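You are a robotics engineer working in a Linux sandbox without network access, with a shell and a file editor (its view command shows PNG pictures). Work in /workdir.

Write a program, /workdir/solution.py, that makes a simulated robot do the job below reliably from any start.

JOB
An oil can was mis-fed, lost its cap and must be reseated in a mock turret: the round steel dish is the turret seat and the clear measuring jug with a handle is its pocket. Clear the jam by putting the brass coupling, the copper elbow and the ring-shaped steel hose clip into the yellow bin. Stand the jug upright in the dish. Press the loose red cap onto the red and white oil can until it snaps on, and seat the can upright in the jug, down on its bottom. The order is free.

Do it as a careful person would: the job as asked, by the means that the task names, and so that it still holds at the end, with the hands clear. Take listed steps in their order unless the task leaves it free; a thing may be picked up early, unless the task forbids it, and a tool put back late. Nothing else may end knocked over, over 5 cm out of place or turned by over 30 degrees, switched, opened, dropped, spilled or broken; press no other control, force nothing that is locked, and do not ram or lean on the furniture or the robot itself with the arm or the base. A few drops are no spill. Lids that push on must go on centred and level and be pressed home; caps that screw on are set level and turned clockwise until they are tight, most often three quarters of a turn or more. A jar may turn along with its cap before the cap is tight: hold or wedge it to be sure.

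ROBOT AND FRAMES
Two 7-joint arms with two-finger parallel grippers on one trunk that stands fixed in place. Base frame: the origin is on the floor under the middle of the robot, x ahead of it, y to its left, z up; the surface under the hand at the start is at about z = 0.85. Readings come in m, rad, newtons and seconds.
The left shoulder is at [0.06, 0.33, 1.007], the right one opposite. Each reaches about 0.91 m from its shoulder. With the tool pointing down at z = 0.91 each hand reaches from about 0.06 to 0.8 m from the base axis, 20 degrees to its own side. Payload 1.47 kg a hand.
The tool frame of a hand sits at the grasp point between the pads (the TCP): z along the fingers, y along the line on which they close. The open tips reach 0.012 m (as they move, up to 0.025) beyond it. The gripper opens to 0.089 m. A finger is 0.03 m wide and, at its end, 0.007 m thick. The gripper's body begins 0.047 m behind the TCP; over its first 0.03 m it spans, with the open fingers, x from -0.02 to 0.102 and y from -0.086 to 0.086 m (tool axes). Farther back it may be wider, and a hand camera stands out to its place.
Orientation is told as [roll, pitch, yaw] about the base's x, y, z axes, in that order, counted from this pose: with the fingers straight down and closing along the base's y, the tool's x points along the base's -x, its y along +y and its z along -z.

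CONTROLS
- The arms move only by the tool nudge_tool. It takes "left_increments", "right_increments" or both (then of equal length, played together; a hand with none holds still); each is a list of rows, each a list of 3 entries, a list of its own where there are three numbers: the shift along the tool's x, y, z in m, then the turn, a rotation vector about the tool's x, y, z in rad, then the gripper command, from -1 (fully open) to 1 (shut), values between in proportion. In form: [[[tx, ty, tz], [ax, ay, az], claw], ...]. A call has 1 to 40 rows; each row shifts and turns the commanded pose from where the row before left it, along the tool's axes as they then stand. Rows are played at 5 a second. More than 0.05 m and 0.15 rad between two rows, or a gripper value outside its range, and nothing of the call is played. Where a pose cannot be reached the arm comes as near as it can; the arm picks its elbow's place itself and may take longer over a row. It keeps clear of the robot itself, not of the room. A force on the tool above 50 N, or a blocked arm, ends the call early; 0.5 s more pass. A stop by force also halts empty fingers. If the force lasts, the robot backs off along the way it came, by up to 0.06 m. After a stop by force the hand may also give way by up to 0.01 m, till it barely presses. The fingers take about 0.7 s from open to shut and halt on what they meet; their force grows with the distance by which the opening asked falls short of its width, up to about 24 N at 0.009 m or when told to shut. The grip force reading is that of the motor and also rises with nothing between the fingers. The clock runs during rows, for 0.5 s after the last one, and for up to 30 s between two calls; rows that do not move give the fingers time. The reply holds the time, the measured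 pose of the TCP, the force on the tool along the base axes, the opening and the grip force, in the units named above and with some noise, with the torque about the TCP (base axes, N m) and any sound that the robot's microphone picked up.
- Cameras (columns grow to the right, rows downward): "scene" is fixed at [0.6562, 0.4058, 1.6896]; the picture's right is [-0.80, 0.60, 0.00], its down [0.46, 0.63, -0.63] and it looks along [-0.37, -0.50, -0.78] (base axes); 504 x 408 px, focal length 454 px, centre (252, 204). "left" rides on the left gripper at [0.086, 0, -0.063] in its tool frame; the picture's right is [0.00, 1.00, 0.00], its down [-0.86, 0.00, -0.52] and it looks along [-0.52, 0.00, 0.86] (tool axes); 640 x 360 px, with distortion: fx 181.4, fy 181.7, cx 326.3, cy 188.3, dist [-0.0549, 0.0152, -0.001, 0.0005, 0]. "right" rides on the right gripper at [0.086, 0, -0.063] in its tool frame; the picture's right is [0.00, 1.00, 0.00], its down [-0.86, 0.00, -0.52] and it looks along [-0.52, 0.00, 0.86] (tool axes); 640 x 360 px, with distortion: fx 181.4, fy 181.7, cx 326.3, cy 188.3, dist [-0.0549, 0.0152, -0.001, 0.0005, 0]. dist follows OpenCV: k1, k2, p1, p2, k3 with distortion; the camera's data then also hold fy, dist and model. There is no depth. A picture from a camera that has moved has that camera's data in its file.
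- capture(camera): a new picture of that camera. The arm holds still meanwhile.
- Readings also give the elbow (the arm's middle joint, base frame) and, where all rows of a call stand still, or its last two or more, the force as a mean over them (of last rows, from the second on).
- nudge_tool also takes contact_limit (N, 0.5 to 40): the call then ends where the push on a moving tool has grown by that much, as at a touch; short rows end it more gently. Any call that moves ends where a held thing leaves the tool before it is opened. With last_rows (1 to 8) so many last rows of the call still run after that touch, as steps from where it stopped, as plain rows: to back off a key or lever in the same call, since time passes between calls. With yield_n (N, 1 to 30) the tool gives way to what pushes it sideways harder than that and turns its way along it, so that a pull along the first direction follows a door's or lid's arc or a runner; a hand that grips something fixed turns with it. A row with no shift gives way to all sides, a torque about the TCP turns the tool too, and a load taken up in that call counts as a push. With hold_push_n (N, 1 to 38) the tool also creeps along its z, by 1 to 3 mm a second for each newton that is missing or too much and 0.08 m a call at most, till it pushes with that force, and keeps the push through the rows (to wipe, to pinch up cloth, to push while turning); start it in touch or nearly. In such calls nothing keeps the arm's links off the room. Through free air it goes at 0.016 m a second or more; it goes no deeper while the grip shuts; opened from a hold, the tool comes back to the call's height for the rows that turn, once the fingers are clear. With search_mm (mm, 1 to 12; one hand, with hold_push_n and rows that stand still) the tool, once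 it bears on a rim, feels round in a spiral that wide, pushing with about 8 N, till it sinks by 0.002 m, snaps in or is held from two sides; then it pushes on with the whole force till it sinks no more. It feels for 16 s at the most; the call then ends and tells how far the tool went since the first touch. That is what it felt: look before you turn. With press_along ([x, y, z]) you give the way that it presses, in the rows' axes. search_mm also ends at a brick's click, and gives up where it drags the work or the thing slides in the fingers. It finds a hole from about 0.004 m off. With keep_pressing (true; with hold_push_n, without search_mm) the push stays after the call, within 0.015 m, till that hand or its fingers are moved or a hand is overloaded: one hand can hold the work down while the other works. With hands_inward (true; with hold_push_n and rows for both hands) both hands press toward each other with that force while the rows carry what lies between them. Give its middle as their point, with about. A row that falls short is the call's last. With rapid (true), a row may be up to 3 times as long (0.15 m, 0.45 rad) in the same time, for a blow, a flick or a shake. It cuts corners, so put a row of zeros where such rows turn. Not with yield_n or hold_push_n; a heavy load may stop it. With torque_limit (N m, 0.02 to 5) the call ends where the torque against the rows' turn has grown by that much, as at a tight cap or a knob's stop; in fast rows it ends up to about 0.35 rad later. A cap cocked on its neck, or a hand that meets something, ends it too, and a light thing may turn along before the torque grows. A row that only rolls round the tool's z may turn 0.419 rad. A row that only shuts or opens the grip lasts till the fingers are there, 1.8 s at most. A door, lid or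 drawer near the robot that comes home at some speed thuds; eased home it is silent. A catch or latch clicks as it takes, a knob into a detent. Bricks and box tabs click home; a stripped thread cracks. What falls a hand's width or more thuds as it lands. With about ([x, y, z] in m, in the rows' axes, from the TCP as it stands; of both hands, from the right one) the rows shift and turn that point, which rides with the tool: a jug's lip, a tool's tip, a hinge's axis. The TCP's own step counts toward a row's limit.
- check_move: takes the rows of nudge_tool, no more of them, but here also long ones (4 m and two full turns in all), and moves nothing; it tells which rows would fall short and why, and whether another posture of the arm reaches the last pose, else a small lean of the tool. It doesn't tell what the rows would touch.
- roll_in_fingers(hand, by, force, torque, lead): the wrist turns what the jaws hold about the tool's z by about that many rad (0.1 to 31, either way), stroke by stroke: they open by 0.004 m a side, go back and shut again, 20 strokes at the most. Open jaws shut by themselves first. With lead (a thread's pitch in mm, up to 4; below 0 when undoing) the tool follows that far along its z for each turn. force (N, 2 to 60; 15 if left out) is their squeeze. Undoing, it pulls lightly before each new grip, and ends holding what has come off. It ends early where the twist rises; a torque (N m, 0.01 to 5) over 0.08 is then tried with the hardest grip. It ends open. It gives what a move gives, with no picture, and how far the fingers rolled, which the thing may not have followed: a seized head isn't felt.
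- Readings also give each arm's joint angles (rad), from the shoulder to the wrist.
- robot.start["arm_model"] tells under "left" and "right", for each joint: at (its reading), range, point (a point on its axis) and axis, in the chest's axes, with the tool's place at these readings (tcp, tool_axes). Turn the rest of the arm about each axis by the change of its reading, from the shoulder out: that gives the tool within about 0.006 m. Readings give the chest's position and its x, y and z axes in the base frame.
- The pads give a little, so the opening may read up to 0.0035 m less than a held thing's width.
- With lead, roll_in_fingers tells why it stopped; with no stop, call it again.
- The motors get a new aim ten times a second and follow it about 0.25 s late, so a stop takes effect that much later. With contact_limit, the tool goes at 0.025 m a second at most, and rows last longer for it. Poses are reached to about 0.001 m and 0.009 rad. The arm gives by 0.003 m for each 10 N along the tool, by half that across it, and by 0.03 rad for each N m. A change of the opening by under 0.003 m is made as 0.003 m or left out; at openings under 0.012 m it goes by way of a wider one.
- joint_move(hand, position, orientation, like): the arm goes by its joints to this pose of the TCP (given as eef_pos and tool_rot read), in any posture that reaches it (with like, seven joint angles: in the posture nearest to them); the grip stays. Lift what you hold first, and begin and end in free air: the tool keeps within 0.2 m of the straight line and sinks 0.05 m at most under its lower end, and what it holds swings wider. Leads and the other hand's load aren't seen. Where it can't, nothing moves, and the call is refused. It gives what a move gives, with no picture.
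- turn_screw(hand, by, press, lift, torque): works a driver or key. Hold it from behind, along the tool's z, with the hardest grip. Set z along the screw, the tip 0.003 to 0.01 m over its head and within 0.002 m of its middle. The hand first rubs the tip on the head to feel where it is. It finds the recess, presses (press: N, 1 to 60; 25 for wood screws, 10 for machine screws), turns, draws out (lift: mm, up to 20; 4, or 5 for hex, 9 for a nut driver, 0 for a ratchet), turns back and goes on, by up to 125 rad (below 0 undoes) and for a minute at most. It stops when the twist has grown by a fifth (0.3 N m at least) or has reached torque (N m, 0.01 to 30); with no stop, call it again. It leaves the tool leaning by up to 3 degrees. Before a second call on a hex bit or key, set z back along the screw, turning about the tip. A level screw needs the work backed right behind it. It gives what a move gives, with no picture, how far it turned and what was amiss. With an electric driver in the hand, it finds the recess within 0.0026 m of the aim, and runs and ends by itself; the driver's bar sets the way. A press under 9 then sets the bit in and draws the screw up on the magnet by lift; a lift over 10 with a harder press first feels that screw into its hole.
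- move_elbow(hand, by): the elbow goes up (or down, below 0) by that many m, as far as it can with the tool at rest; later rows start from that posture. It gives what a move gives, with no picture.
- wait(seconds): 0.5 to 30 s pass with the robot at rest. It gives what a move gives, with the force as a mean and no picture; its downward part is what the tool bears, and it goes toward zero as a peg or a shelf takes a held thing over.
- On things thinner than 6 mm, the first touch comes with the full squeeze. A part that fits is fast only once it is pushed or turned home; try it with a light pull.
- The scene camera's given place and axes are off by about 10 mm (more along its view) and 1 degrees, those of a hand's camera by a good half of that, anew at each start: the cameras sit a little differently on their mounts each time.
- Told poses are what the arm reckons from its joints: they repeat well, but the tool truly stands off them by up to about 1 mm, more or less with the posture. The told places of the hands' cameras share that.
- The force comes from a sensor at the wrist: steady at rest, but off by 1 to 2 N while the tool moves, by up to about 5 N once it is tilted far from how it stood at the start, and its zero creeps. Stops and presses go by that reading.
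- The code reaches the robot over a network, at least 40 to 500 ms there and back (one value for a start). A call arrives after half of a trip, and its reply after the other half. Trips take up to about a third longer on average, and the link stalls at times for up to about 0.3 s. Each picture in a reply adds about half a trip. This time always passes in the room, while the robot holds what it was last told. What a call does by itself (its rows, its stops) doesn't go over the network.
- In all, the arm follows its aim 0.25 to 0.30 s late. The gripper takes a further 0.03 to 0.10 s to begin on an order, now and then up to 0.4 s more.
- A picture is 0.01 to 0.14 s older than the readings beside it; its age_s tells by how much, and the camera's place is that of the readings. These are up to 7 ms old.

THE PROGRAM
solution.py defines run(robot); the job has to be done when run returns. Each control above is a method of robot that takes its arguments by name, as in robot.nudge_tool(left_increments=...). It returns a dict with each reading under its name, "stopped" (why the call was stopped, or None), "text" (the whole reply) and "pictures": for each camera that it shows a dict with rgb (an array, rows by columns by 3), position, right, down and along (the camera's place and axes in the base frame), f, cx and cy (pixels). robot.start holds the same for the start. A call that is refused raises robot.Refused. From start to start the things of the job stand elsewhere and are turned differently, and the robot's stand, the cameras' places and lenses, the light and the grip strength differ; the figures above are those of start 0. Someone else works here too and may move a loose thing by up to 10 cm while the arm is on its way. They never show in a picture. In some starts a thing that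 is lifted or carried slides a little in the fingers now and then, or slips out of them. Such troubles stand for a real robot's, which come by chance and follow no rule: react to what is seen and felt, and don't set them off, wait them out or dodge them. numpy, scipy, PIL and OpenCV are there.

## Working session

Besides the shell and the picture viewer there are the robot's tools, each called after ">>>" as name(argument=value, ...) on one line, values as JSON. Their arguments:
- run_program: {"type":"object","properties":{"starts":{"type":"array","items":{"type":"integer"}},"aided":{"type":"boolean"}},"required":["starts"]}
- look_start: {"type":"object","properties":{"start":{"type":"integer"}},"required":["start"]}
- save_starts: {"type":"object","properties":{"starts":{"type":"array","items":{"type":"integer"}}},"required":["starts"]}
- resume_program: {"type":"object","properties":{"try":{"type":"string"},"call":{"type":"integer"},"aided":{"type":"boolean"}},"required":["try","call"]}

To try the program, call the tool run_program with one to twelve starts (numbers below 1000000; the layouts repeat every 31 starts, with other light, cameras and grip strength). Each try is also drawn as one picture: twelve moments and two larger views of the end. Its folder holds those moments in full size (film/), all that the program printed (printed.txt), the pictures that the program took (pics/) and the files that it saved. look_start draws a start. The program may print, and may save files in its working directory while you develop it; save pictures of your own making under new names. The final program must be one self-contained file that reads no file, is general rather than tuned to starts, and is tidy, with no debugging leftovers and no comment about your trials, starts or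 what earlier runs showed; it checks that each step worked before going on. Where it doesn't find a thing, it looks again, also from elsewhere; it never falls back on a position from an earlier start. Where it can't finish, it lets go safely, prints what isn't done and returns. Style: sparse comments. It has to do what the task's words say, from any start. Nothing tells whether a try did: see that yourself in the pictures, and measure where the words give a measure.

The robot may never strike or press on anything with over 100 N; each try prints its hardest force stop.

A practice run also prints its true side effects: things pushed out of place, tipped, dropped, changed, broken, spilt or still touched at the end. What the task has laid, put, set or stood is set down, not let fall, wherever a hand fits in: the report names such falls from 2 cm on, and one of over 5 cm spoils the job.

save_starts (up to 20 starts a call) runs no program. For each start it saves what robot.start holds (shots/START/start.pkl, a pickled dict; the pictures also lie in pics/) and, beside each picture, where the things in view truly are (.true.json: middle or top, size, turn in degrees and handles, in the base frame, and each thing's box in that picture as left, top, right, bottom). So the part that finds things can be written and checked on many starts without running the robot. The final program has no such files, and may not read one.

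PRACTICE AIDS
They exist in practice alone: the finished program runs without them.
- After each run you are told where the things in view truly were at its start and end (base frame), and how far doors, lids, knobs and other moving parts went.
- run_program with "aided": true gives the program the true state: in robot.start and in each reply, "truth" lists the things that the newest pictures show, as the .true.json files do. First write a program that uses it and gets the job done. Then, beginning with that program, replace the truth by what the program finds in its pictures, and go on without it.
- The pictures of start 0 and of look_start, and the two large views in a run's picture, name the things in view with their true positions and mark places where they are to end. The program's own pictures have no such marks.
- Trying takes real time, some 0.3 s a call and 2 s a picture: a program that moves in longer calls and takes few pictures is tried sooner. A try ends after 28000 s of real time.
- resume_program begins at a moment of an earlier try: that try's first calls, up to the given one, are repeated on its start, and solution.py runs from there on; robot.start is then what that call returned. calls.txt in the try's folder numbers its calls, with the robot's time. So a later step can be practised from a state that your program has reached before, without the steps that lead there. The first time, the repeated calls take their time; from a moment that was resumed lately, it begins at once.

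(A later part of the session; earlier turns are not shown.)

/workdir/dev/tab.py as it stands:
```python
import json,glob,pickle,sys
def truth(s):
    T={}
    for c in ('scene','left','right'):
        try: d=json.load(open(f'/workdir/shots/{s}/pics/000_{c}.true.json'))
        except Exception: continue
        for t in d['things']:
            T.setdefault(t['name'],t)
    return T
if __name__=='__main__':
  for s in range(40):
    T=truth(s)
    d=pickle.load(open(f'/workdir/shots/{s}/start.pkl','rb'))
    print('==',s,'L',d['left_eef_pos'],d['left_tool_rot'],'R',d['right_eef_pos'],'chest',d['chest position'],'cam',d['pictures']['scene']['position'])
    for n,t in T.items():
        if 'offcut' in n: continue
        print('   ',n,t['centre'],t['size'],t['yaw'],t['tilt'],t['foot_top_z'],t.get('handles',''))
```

```bash
cd /workdir; cat > dev/tab2.py <<'E'
import sys; sys.path.insert(0,'dev')
from tab import truth
import pickle,os
N={'steel parts dish':'dish','parts bin':'bin','hose clip':'clip','measuring jug':'jug','penetrating oil can':'can','lid':'lid'}
others=set()
for s in range(40):
    if not os.path.exists(f'shots/{s}/start.pkl'): continue
    T=truth(s)
    d=pickle.load(open(f'/workdir/shots/{s}/start.pkl','rb'))
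    o=f'{s:2d} '
    for n,k in N.items():
        t=T.get(n)
        o+= f"{k} {t['centre'][0]:.2f},{t['centre'][1]:+.2f}"+(f"@{t['yaw']:+4.0f}" if k in('bin','jug') else '')+' | ' if t else f'{k} -- | '
    o+=f"z{T['measuring jug']['foot_top_z'][0]} f{d['pictures']['scene']['f']} {d['pictures']['scene']['rgb'].shape[:2]} fh{d['pictures']['left']['f']} {d['pictures']['right']['f']}"
    print(o)
    for n,t in T.items():
        if n not in N: others.add((n,tuple(t.get('size',()))))
        if 'size' not in t: print(t)
print(others)
E
python3 dev/tab2.py
cat > dev/mont.py <<'E'
import sys,cv2,numpy as np
def mont(files,cols,out,scale=1.0,labels=None):
    ims=[cv2.imread(f) if isinstance(f,str) else f for f in files]
    h=max(i.shape[0] for i in ims); w=max(i.shape[1] for i in ims)
    rows=(len(ims)+cols-1)//cols
    M=np.zeros((rows*h,cols*w,3),np.uint8)
    for k,i in enumerate(ims):
        i=i.copy()
        if labels: cv2.putText(i,str(labels[k]),(5,20),0,0.7,(0,255,0),2)
        M[k//cols*h:k//cols*h+i.shape[0],k%cols*w:k%cols*w+i.shape[1]]=i
    if scale!=1: M=cv2.resize(M,None,fx=scale,fy=scale,interpolation=cv2.INTER_CUBIC if scale>1 else cv2.INTER_AREA)
    cv2.imwrite(out,M)
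E
python3 -c "
import sys; sys.path.insert(0,'dev')
from mont import mont
S=list(range(1,13))
mont([f'shots/{s}/pics/000_scene.png' for s in S],4,'dev/m1.png',labels=S)
S=[13,14,15,16,17,18,19,20,21,22,23,24]
mont([f'shots/{s}/pics/000_scene.png' for s in S],4,'dev/m2.png',labels=S)
"
```

```text
 0 dish 0.34,-0.32 | bin 0.42,-0.51@ +90 | clip 0.51,-0.25 | jug 0.46,+0.09@ -24 | can 0.57,-0.15 | lid 0.36,-0.05 | z0.85 f453.5 (408, 504) fh181.4 181.4
 1 dish 0.33,-0.12 | bin 0.30,-0.35@-175 | clip 0.55,-0.24 | jug 0.32,+0.16@ +10 | can 0.48,+0.13 | lid 0.31,+0.00 | z0.85 f457.4 (408, 504) fh181.4 181.4
 2 dish 0.33,-0.28 | bin 0.35,-0.49@ +90 | clip 0.49,-0.33 | jug 0.33,+0.14@  +7 | can 0.53,-0.25 | lid 0.36,-0.10 | z0.85 f457.2 (408, 504) fh181.4 181.4
 3 dish 0.46,-0.23 | bin 0.47,-0.44@ +90 | clip 0.64,-0.18 | jug 0.45,+0.12@-105 | can 0.51,-0.04 | lid 0.36,-0.05 | z0.85 f560.5 (408, 504) fh181.4 181.4
 4 dish 0.39,-0.26 | bin 0.42,-0.49@ +90 | clip 0.57,-0.26 | jug 0.46,+0.11@ -63 | can 0.54,-0.18 | lid 0.41,-0.10 | z0.85 f380.8 (408, 504) fh181.4 181.4
 5 dish 0.37,-0.33 | bin 0.37,-0.57@ +15 | clip 0.58,-0.35 | jug 0.39,+0.14@+132 | can 0.49,-0.09 | lid 0.36,-0.10 | z0.85 f481.6 (408, 504) fh181.4 181.4
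 6 dish 0.34,-0.31 | bin 0.38,-0.56@-175 | clip 0.53,-0.41 | jug 0.41,+0.16@-115 | can 0.55,-0.16 | lid 0.36,-0.05 | z0.85 f560.5 (408, 504) fh181.4 181.4
 7 dish 0.39,-0.24 | bin 0.47,-0.45@ +90 | clip 0.60,-0.28 | jug 0.41,+0.21@+176 | can 0.58,-0.08 | lid 0.41,-0.10 | z0.85 f522.1 (408, 504) fh181.4 181.4
 8 dish 0.40,-0.30 | bin 0.35,-0.59@+165 | clip 0.58,-0.40 | jug 0.47,+0.10@ +99 | can 0.59,-0.05 | lid 0.36,-0.05 | z0.85 f433.9 (408, 504) fh181.4 181.4
 9 dish 0.34,-0.24 | bin 0.42,-0.43@ +90 | clip 0.49,-0.21 | jug 0.35,+0.12@ -96 | can 0.47,+0.01 | lid 0.36,-0.10 | z0.85 f384.6 (408, 504) fh181.4 181.4
10 dish 0.33,-0.37 | bin 0.31,-0.61@ +94 | clip 0.53,-0.47 | jug 0.44,+0.16@ -79 | can 0.40,-0.04 | lid 0.31,-0.05 | z0.85 f419.4 (408, 504) fh181.4 181.4
11 dish 0.32,-0.25 | bin 0.37,-0.44@ +90 | clip 0.54,-0.29 | jug 0.42,+0.09@ +11 | can 0.46,-0.05 | lid 0.36,-0.05 | z0.85 f560.5 (408, 504) fh181.4 181.4
12 dish 0.40,-0.33 | bin 0.39,-0.58@ -26 | clip 0.57,-0.35 | jug 0.51,+0.05@ +14 | can 0.69,-0.43 | lid 0.41,-0.10 | z0.85 f484.9 (408, 504) fh181.4 181.4
13 dish 0.33,-0.20 | bin 0.37,-0.44@ +90 | clip 0.48,-0.26 | jug 0.37,+0.12@ -49 | can 0.51,-0.18 | lid 0.36,-0.05 | z0.85 f535.1 (408, 504) fh181.4 181.4
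14 dish 0.56,-0.27 | bin 0.57,-0.46@ +90 | clip 0.75,-0.39 | jug 0.48,+0.07@ -88 | can 0.71,-0.00 | lid 0.51,-0.10 | z0.85 f496.2 (408, 504) fh181.4 181.4
15 dish 0.37,-0.27 | bin 0.38,-0.56@-170 | clip 0.57,-0.29 | jug 0.46,+0.15@ -57 | can 0.56,-0.04 | lid 0.36,-0.05 | z0.85 f401.9 (408, 504) fh181.4 181.4
16 dish 0.37,-0.29 | bin 0.34,-0.49@ +90 | clip 0.51,-0.23 | jug 0.28,+0.13@ -79 | can 0.60,-0.30 | lid 0.31,-0.10 | z0.85 f544.1 (408, 504) fh181.4 181.4
17 dish 0.43,-0.30 | bin 0.42,-0.49@ +90 | clip 0.58,-0.34 | jug 0.55,+0.02@ +79 | can 0.58,-0.15 | lid 0.41,-0.10 | z0.85 f429.1 (408, 504) fh181.4 181.4
18 dish 0.37,-0.25 | bin 0.37,-0.44@ +90 | clip 0.55,-0.15 | jug 0.34,+0.19@+141 | can 0.54,-0.04 | lid 0.36,-0.05 | z0.85 f468.8 (408, 504) fh181.4 181.4
19 dish 0.33,-0.28 | bin 0.42,-0.51@ +90 | clip 0.50,-0.33 | jug 0.31,+0.09@ -97 | can 0.63,-0.20 | lid 0.36,-0.05 | z0.85 f435.6 (408, 504) fh181.4 181.4
20 dish 0.38,-0.18 | bin 0.32,-0.40@  +7 | clip 0.45,-0.35 | jug 0.48,+0.15@-103 | can 0.59,-0.12 | lid 0.36,-0.05 | z0.85 f417.4 (408, 504) fh181.4 181.4
21 dish 0.39,-0.21 | bin 0.37,-0.46@-173 | clip 0.55,-0.27 | jug 0.44,+0.15@+165 | can 0.50,-0.02 | lid 0.36,-0.05 | z0.85 f421.9 (408, 504) fh181.4 181.4
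22 dish 0.37,-0.22 | bin 0.42,-0.51@ +90 | clip 0.56,-0.26 | jug 0.43,+0.07@+179 | can 0.57,-0.38 | lid 0.36,-0.05 | z0.85 f357.7 (408, 504) fh181.4 181.4
23 dish 0.33,-0.20 | bin 0.37,-0.44@ +90 | clip 0.47,-0.25 | jug 0.39,+0.21@ -38 | can 0.56,-0.06 | lid 0.36,-0.05 | z0.85 f506.9 (408, 504) fh181.4 181.4
{'name': 'kitchen scale tare button', 'centre': [0.384, 0.375, 0.869], 'handles': [[0.384, 0.375, 0.871]], 'moves': 'slides', 'axis': [0.0, 0.0, -1.0], 'now': -0.0, 'shut_open': [0.0, 0.002]}
24 dish 0.34,-0.25 | bin 0.37,-0.44@ +90 | clip 0.50,-0.27 | jug 0.31,+0.06@ +39 | can 0.60,-0.24 | lid 0.31,-0.10 | z0.85 f507.5 (408, 504) fh181.4 181.4
25 dish 0.44,-0.31 | bin 0.38,-0.58@  +8 | clip 0.59,-0.44 | jug 0.48,+0.08@ -52 | can 0.61,-0.18 | lid 0.36,-0.05 | z0.85 f560.5 (408, 504) fh181.4 181.4
27 dish 0.38,-0.26 | bin 0.37,-0.49@ +90 | clip 0.54,-0.41 | jug 0.38,+0.16@-173 | can 0.53,+0.01 | lid 0.36,-0.10 | z0.85 f415.7 (408, 504) fh181.4 181.4
28 dish 0.34,-0.24 | bin 0.30,-0.49@+167 | clip 0.53,-0.36 | jug 0.36,+0.10@+150 | can 0.45,-0.11 | lid 0.31,-0.10 | z0.85 f464.3 (408, 504) fh181.4 181.4
29 dish 0.45,-0.18 | bin 0.40,-0.45@ +95 | clip 0.62,-0.30 | jug 0.43,+0.19@ -46 | can 0.58,-0.04 | lid 0.36,-0.05 | z0.85 f400.1 (408, 504) fh181.4 181.4
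{'name': 'kitchen scale tare button', 'centre': [0.384, 0.375, 0.869], 'handles': [[0.384, 0.375, 0.871]], 'moves': 'slides', 'axis': [0.0, 0.0, -1.0], 'now': -0.0, 'shut_open': [0.0, 0.002]}
30 dish 0.37,-0.26 | bin 0.37,-0.44@ +90 | clip 0.52,-0.16 | jug 0.39,+0.11@+146 | can 0.58,-0.04 | lid 0.36,-0.05 | z0.85 f445.4 (408, 504) fh181.4 181.4
31 dish 0.34,-0.32 | bin 0.42,-0.51@ +90 | clip 0.51,-0.25 | jug 0.46,+0.09@ -24 | can 0.57,-0.15 | lid 0.36,-0.05 | z0.85 f507.4 (408, 504) fh181.4 181.4
32 dish 0.33,-0.12 | bin 0.30,-0.35@-175 | clip 0.55,-0.24 | jug 0.32,+0.16@ +10 | can 0.48,+0.13 | lid 0.31,+0.00 | z0.85 f523.3 (408, 504) fh181.4 181.4
33 dish 0.33,-0.28 | bin 0.35,-0.49@ +90 | clip 0.49,-0.33 | jug 0.33,+0.14@  +7 | can 0.53,-0.25 | lid 0.36,-0.10 | z0.85 f482.5 (408, 504) fh181.4 181.4
34 dish 0.46,-0.23 | bin 0.47,-0.44@ +90 | clip 0.64,-0.18 | jug 0.45,+0.12@-105 | can 0.51,-0.04 | lid 0.36,-0.05 | z0.85 f560.5 (408, 504) fh181.4 181.4
35 dish 0.39,-0.26 | bin 0.42,-0.49@ +90 | clip 0.57,-0.26 | jug 0.46,+0.11@ -63 | can 0.54,-0.18 | lid 0.41,-0.10 | z0.85 f447.7 (408, 504) fh181.4 181.4
36 dish 0.37,-0.33 | bin 0.37,-0.57@ +15 | clip 0.58,-0.35 | jug 0.39,+0.14@+132 | can 0.49,-0.09 | lid 0.36,-0.10 | z0.85 f469.3 (408, 504) fh181.4 181.4
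37 dish 0.34,-0.31 | bin 0.38,-0.56@-175 | clip 0.53,-0.41 | jug 0.41,+0.16@-115 | can 0.55,-0.16 | lid 0.36,-0.05 | z0.85 f490.8 (408, 504) fh181.4 181.4
38 dish 0.39,-0.24 | bin 0.47,-0.45@ +90 | clip 0.60,-0.28 | jug 0.41,+0.21@+176 | can 0.58,-0.08 | lid 0.41,-0.10 | z0.85 f518.6 (408, 504) fh181.4 181.4
{'name': 'kitchen scale tare button', 'centre': [0.434, 0.325, 0.869], 'handles': [[0.434, 0.325, 0.871]], 'moves': 'slides', 'axis': [0.0, 0.0, -1.0], 'now': -0.0, 'shut_open': [0.0, 0.002]}
39 dish 0.40,-0.30 | bin 0.35,-0.59@+165 | clip 0.58,-0.40 | jug 0.47,+0.10@ +99 | can 0.59,-0.05 | lid 0.36,-0.05 | z0.85 f489.3 (408, 504) fh181.4 181.4
{('copper pipe offcut', (0.095, 0.016, 0.016)), ('copper pipe offcut', (0.07, 0.016, 0.016)), ('kitchen scale tare button', ()), ('funnel', (0.135, 0.115, 0.125)), ('washing-up liquid', (0.078, 0.05, 0.225)), ('copper pipe offcut', (0.055, 0.016, 0.016)), ('fluxed brass coupling', (0.052, 0.031, 0.027)), ('copper elbow', (0.048, 0.048, 0.025)), ('washer', (0.024, 0.024, 0.003))}
```

View /workdir/dev/m1.png

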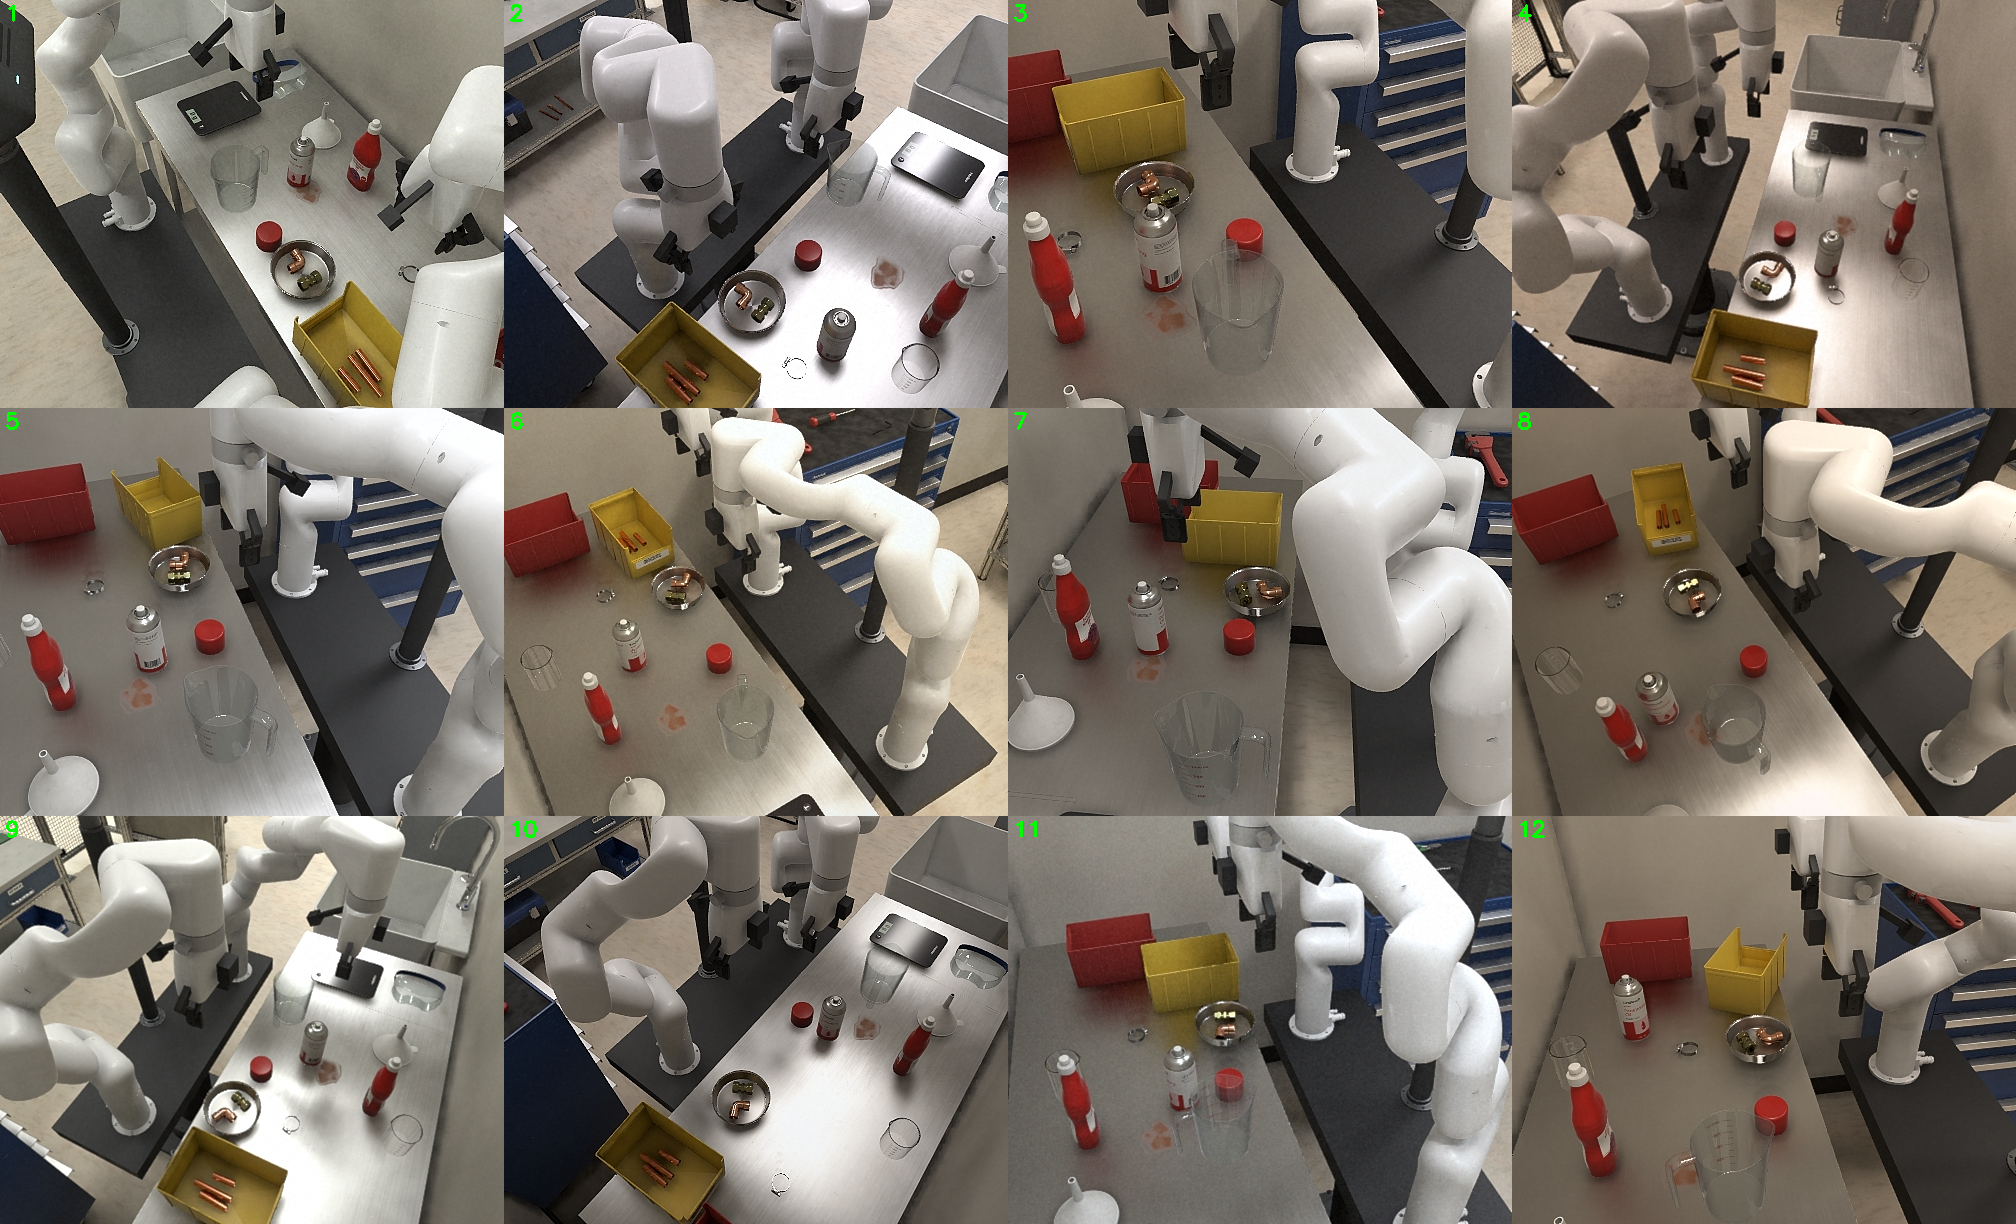

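View /workdir/dev/m2.png

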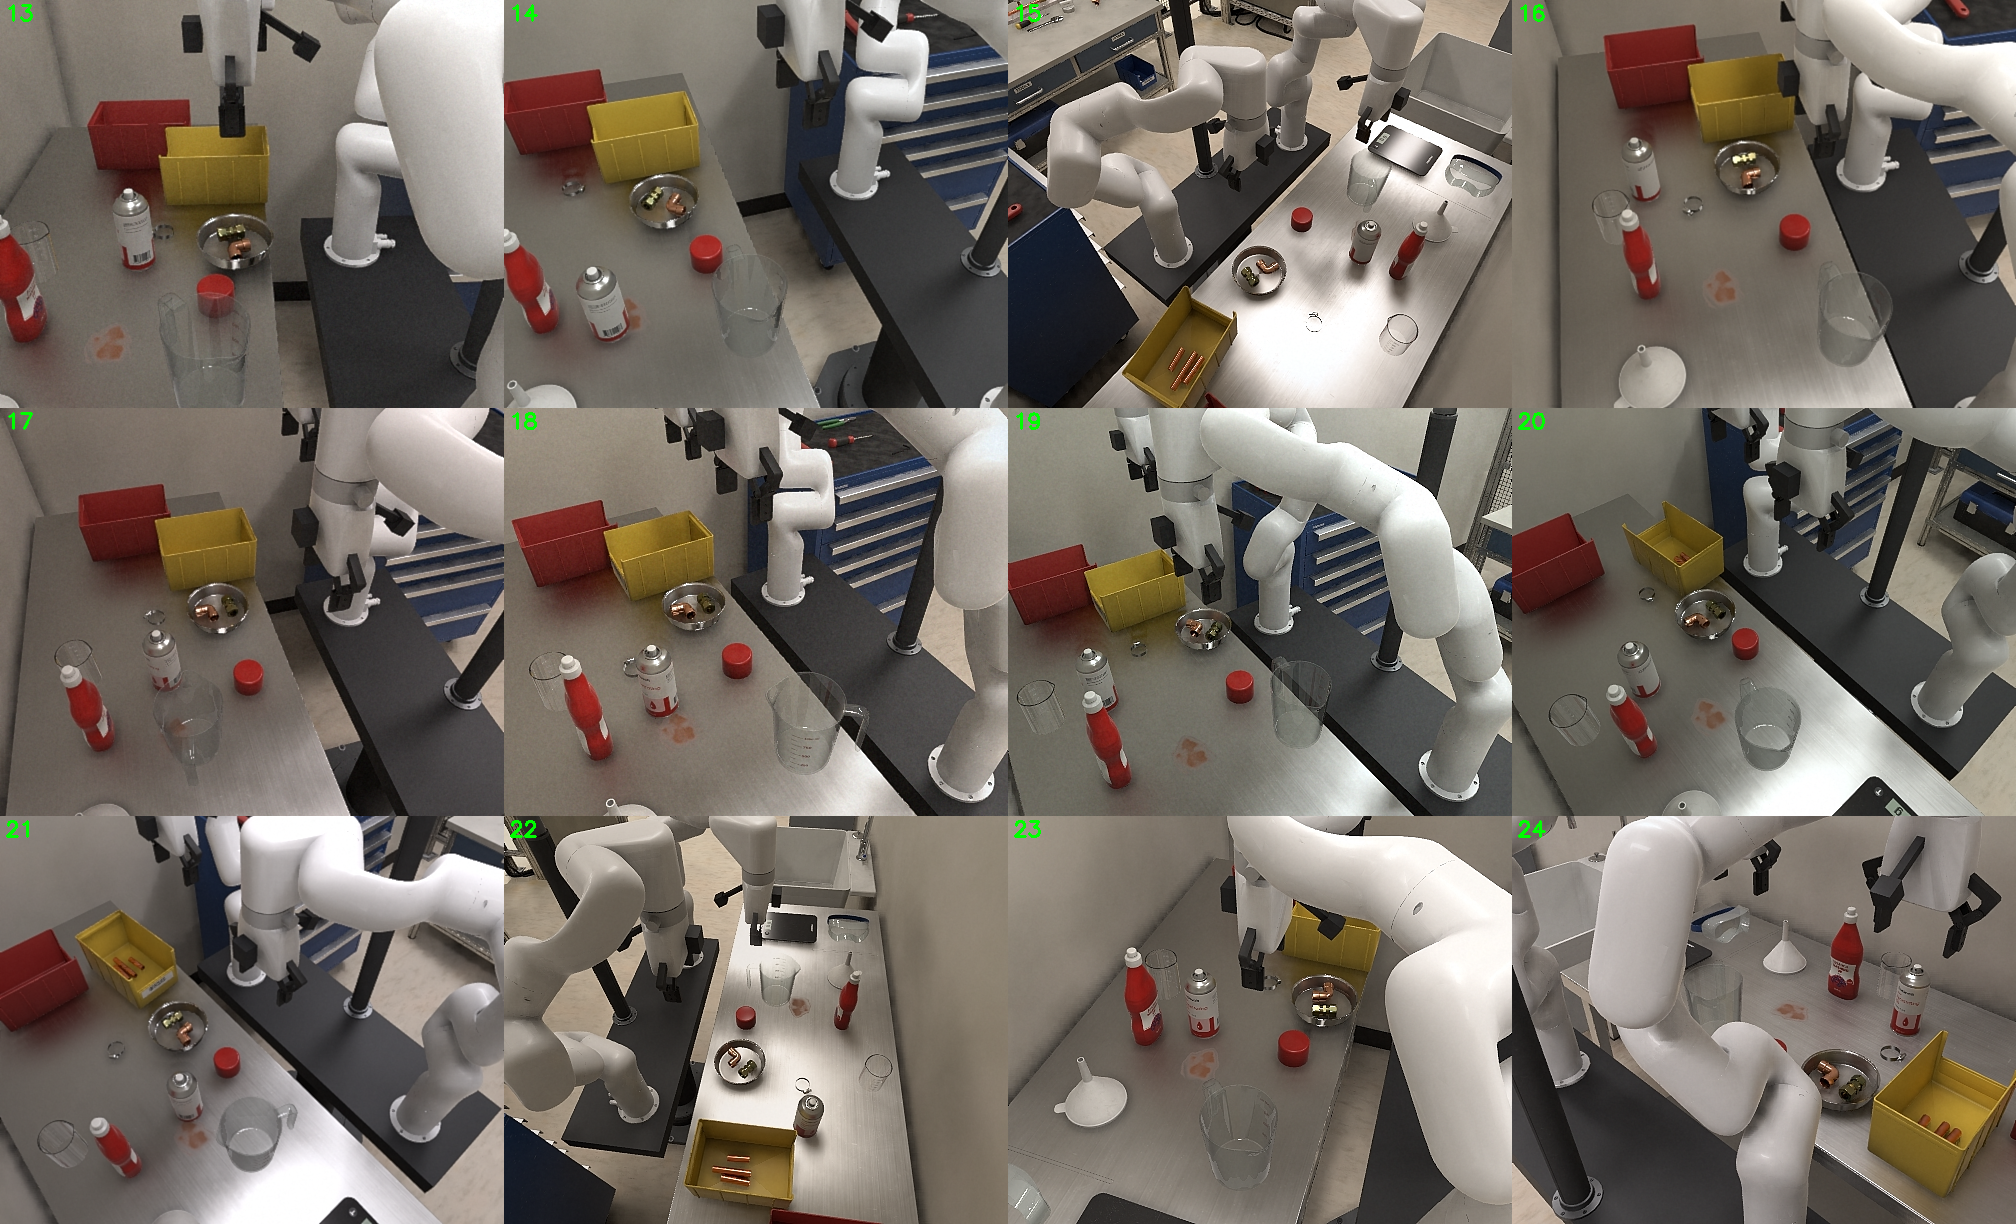

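```bash
cd /workdir; python3 -c "
import sys; sys.path.insert(0,'dev')
from mont import mont
S=[0,1,2,3,5,14]
mont([f'shots/{s}/pics/000_{c}.png' for s in S for c in ('right','left')],3,'dev/m1.png',labels=[f'{s}{c}' for s in S for c in 'RL'])
"
```

```text
(no output)
```

View /workdir/dev/m1.png

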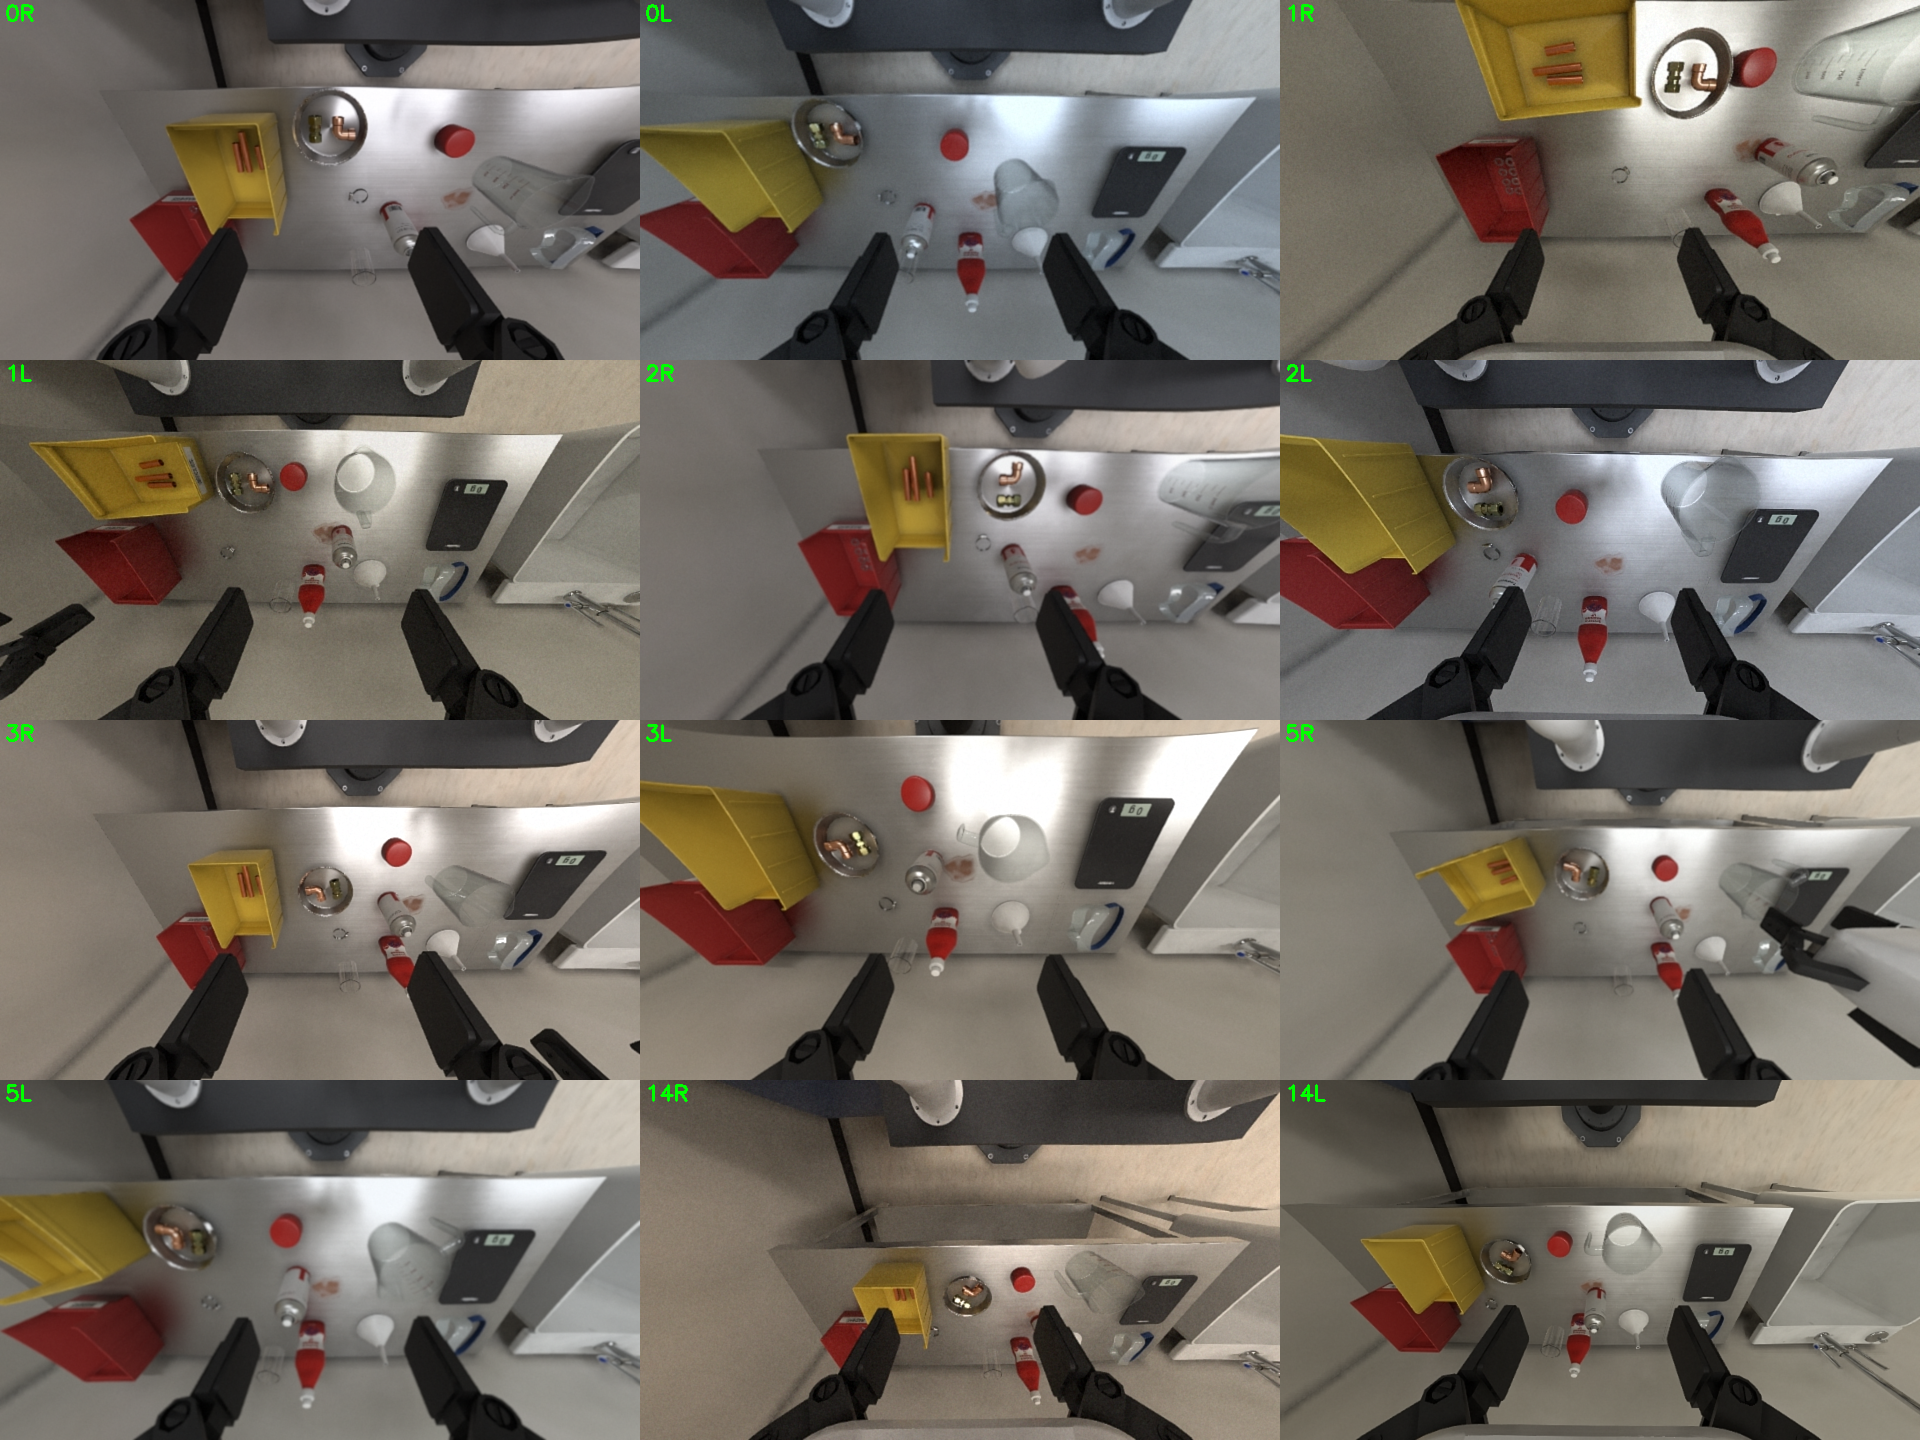

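```bash
cd /workdir; cat > dev/base.py <<'E'
import pickle, time
import numpy as np
from scipy.spatial.transform import Rotation as Rot
R0 = np.diag([-1., 1., -1.])
def pose(r, h):
    return np.array(r[h+'_eef_pos']), Rot.from_euler('xyz', r[h+'_tool_rot']).as_matrix() @ R0
def ori(yaw, pitch=0., roll=0.):
    return Rot.from_euler('z', yaw).as_matrix() @ R0 @ Rot.from_euler('yx', [pitch, roll]).as_matrix()
class X:
    def __init__(s, robot):
        s.robot = robot; s.r = robot.start; s.claw = {'left': -1., 'right': -1.}; s.log = []
        s.truth = {}
        s.note(s.r)
    def note(s, r):
        if 'right_eef_pos' in r: s.r = r
        for t in r.get('truth', []) or []:
            s.truth[t['name']] = t
    def rows(s, h, p, R, step=0.045, turn=0.14):
        p0, Ra = pose(s.r, h)
        rv = Rot.from_matrix(Ra.T @ R).as_rotvec()
        d = np.array(p) - p0
        n = int(max(1, np.ceil(np.linalg.norm(d)/step), np.ceil(np.linalg.norm(rv)/turn)))
        out = []
        for i in range(n):
            out.append([(Ra.T @ d/n).tolist(), (rv/n).tolist(), s.claw[h]])
            Ra = Ra @ Rot.from_rotvec(rv/n).as_matrix()
        return out
    def go(s, h, p, R, step=0.045, **k):
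        t = time.time()
        rows = s.rows(h, p, R, step)
        r = s.robot.nudge_tool(**{h+'_increments': rows[:40]}, **k); s.note(r)
        q, Q = pose(r, h)
        print('go', h, np.round(p, 3), 'err', np.round(1000*(q-p), 1), round(Rot.from_matrix(Q.T@R).magnitude(), 3), r['stopped'], list(r.get('pictures', {})), 'F', r[h+'_force'], 'w', r[h+'_width'], 'q', r[h+'_joint angles'], 't', r['time'], round(time.time()-t, 1))
        return r
    def grip(s, h, claw, n=4):
        s.claw[h] = claw
        r = s.robot.nudge_tool(**{h+'_increments': [[[0,0,0],[0,0,0],claw]]*n}); s.note(r)
        print('grip', claw, r[h+'_width'], r[h+'_gripper_force'], r[h+'_force'], r['stopped'])
        return r
    def snap(s, cam, tag):
        t = time.time()
        r = s.robot.capture(camera=cam); s.note(r)
        s.log.append(dict(tag=tag, cam=cam, pic=r['pictures'][cam], r={k: v for k, v in s.r.items() if k != 'pictures'}, truth=dict(s.truth)))
        return r
    def save(s):
        pickle.dump(s.log, open('log.pkl', 'wb'))
E
cat > dev/e1.py <<'E'

def run(robot):
    x = X(robot)
    print([a for a in dir(robot) if not a.startswith('_')])
    r = x.go('left', [0.3, 0.4, 1.25], ori(0))
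    print(r['text']); print(list(r))
    t=time.time(); r = x.snap('right', 'first'); print(r['text'], list(r), time.time()-t)
    r = robot.check_move(right_increments=[[[-0.6,0.3,0.2],[0,0,0],-1]]); print(r)
    T = x.truth
    for name, z in (('steel parts dish', 0.96), ('hose clip', 0.93), ('lid', 0.95), ('penetrating oil can', 1.06), ('measuring jug', 1.07), ('parts bin', 1.04)):
        c = T[name]['centre']
        for yaw in (-0.3, -1.6, -2.8):
            p,_ = pose(x.r, 'right')
            x.go('right', [p[0], p[1], 1.13], _)
            x.go('right', [c[0], c[1], 1.13], ori(yaw))
            zz = max(z, 1.03) if name in ('hose clip',) and yaw<-1 else z
            x.go('right', [c[0], c[1], zz], ori(yaw))
            x.snap('right', f'{name} {yaw}')
    x.snap('left', 'end')
    x.save()
E
cat dev/base.py dev/e1.py > solution.py
```

```text
(no output)
```

>>> run_program(starts=[5], aided=true)

```text
start 5: the program ran to its end; ended at 131 s after 76 calls; force stops 0; side effects: none; picture: runs/003_start5/film.png
truly, at the start (base frame, m): fluxed brass coupling middle [0.38, -0.3, 0.878], turned 166.0 degrees; parts bin middle [0.374, -0.572, 0.912], turned 15.0 degrees; copper elbow middle [0.366, -0.356, 0.876], turned 166.0 degrees; hose clip middle [0.58, -0.352, 0.856], turned 126.0 degrees; measuring jug middle [0.388, 0.141, 0.922], turned 132.0 degrees; steel parts dish middle [0.373, -0.329, 0.871], turned 166.0 degrees; penetrating oil can middle [0.49, -0.09, 0.931], turned 58.0 degrees; lid middle [0.36, -0.1, 0.873], turned 0.0 degrees; washing-up liquid middle [0.67, -0.06, 0.962], turned -90.0 degrees
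truly, at the end (base frame, m): fluxed brass coupling middle [0.38, -0.3, 0.878], turned 166.0 degrees; parts bin middle [0.374, -0.572, 0.912], turned 15.0 degrees; copper elbow middle [0.366, -0.356, 0.876], turned 166.0 degrees; hose clip middle [0.58, -0.352, 0.856], turned 126.0 degrees; measuring jug middle [0.388, 0.141, 0.922], turned 132.0 degrees; steel parts dish middle [0.373, -0.329, 0.871], turned 166.0 degrees; penetrating oil can middle [0.49, -0.09, 0.931], turned 58.0 degrees; copper pipe offcut middle [0.393, -0.548, 0.862], turned -72.0 degrees; copper pipe offcut middle [0.359, -0.545, 0.862], turned -75.0 degrees; copper pipe offcut middle [0.343, -0.562, 0.862], turned -78.0 degrees; parts bin middle [0.663, -0.66, 0.912], turned -90.0 degrees; kitchen scale tare button middle [0.384, 0.325, 0.869], slid to -0.0 (shut 0.0, open 0.002); kitchen scale middle [0.47, 0.38, 0.859], turned -90.0 degrees
truly, parts that move: kitchen scale tare button slides from 0 (shut) to 2 (open) mm: -0 at the start, -0 to -0 on the way, -0 at the end
1] 0.006 None [] F [0.3, 0.0, -0.3] w 0.0888 q [1.464, 0.429, -0.702, 1.278, 0.278, 1.531, -2.046] t 96.6 2.3
go right [0.388 0.141 1.13 ] err [-0.4  0.8 -0.8] 0.0 None [] F [0.4, 0.0, -0.1] w 0.0888 q [1.36, 0.497, -0.667, 0.99, 0.309, 1.744, -2.037] t 98.6 1.8
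go right [0.388 0.141 1.13 ] err [-0.1 -0.3  0.7] 0.002 None [] F [0.2, 0.1, -0.1] w 0.0888 q [1.456, 0.543, -0.86, 0.979, 0.41, 1.77, -0.785] t 101.5 2.4
go right [0.388 0.141 1.07 ] err [ 0.4  0.2 -0.9] 0.004 None [] F [0.1, 0.0, 0.1] w 0.0888 q [1.604, 0.496, -0.929, 1.274, 0.393, 1.555, -0.812] t 103.0 1.9
go right [0.388 0.141 1.13 ] err [-0.7 -0.6  0.8] 0.001 None [] F [-0.1, -0.1, 0.1] w 0.0888 q [1.466, 0.545, -0.88, 0.986, 0.422, 1.768, -0.792] t 105.0 1.4
go right [0.388 0.141 1.13 ] err [ 0.2  1.  -0.6] 0.007 None [] F [0.0, 0.0, 0.0] w 0.0888 q [1.531, 0.609, -1.052, 0.969, 0.536, 1.803, 0.368] t 107.7 2.3
go right [0.388 0.141 1.07 ] err [ 0.2 -0.1  0.7] 0.006 None [] F [0.3, -0.1, 0.1] w 0.0888 q [1.703, 0.588, -1.138, 1.258, 0.527, 1.607, 0.312] t 109.0 1.8
go right [0.388 0.141 1.13 ] err [-0.6 -0.5  0.1] 0.004 None [] F [0.2, 0.3, -0.1] w 0.0888 q [1.546, 0.609, -1.079, 0.979, 0.545, 1.803, 0.349] t 111.0 1.5
go right [ 0.374 -0.572  1.13 ] err [-0.1  0.9 -1. ] 0.008 None [] F [-0.2, 0.5, -0.1] w 0.0888 q [1.679, -1.473, -0.569, 1.674, -1.229, 2.543, -2.396] t 115.5 4.7
go right [ 0.374 -0.572  1.04 ] err [-1.2 -0.9  0.2] 0.008 None [] F [0.0, 0.2, 0.3] w 0.0888 q [1.595, -1.724, -0.639, 1.962, -1.318, 2.487, -2.381] t 116.8 1.8
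go right [ 0.373 -0.573  1.13 ] err [-0.1 -0.4  0.1] 0.004 None [] F [0.2, -0.1, -0.3] w 0.0888 q [1.67, -1.471, -0.565, 1.679, -1.236, 2.541, -2.402] t 118.8 1.5
go right [ 0.374 -0.572  1.13 ] err [ 0.8  0.7 -0.5] 0.009 None [] F [0.3, 0.2, -0.1] w 0.0888 q [1.51, -1.356, -0.702, 1.7, -1.117, 2.365, -1.173] t 121.8 2.8
go right [ 0.374 -0.572  1.04 ] err [-0.1 -0.7  0.7] 0.005 None [] F [0.1, -0.1, -0.1] w 0.0888 q [1.428, -1.581, -0.778, 1.974, -1.21, 2.29, -1.154] t 123.2 2.3
go right [ 0.374 -0.573  1.13 ] err [ 0.1 -0.5  0.2] 0.002 None [] F [0.5, -0.5, -0.5] w 0.0888 q [1.513, -1.361, -0.695, 1.698, -1.124, 2.37, -1.187] t 125.2 1.5
go right [ 0.374 -0.572  1.13 ] err [ 0.3  0.1 -0.7] 0.009 None [] F [0.0, 0.0, 0.0] w 0.0888 q [1.347, -1.21, -0.819, 1.721, -0.993, 2.194, -0.079] t 127.9 2.4
go right [ 0.374 -0.572  1.04 ] err [ 0.2  1.  -0.1] 0.007 None [] F [0.0, 0.0, 0.0] w 0.0888 q [1.264, -1.408, -0.899, 1.997, -1.087, 2.082, -0.042] t 129.3 1.4
```

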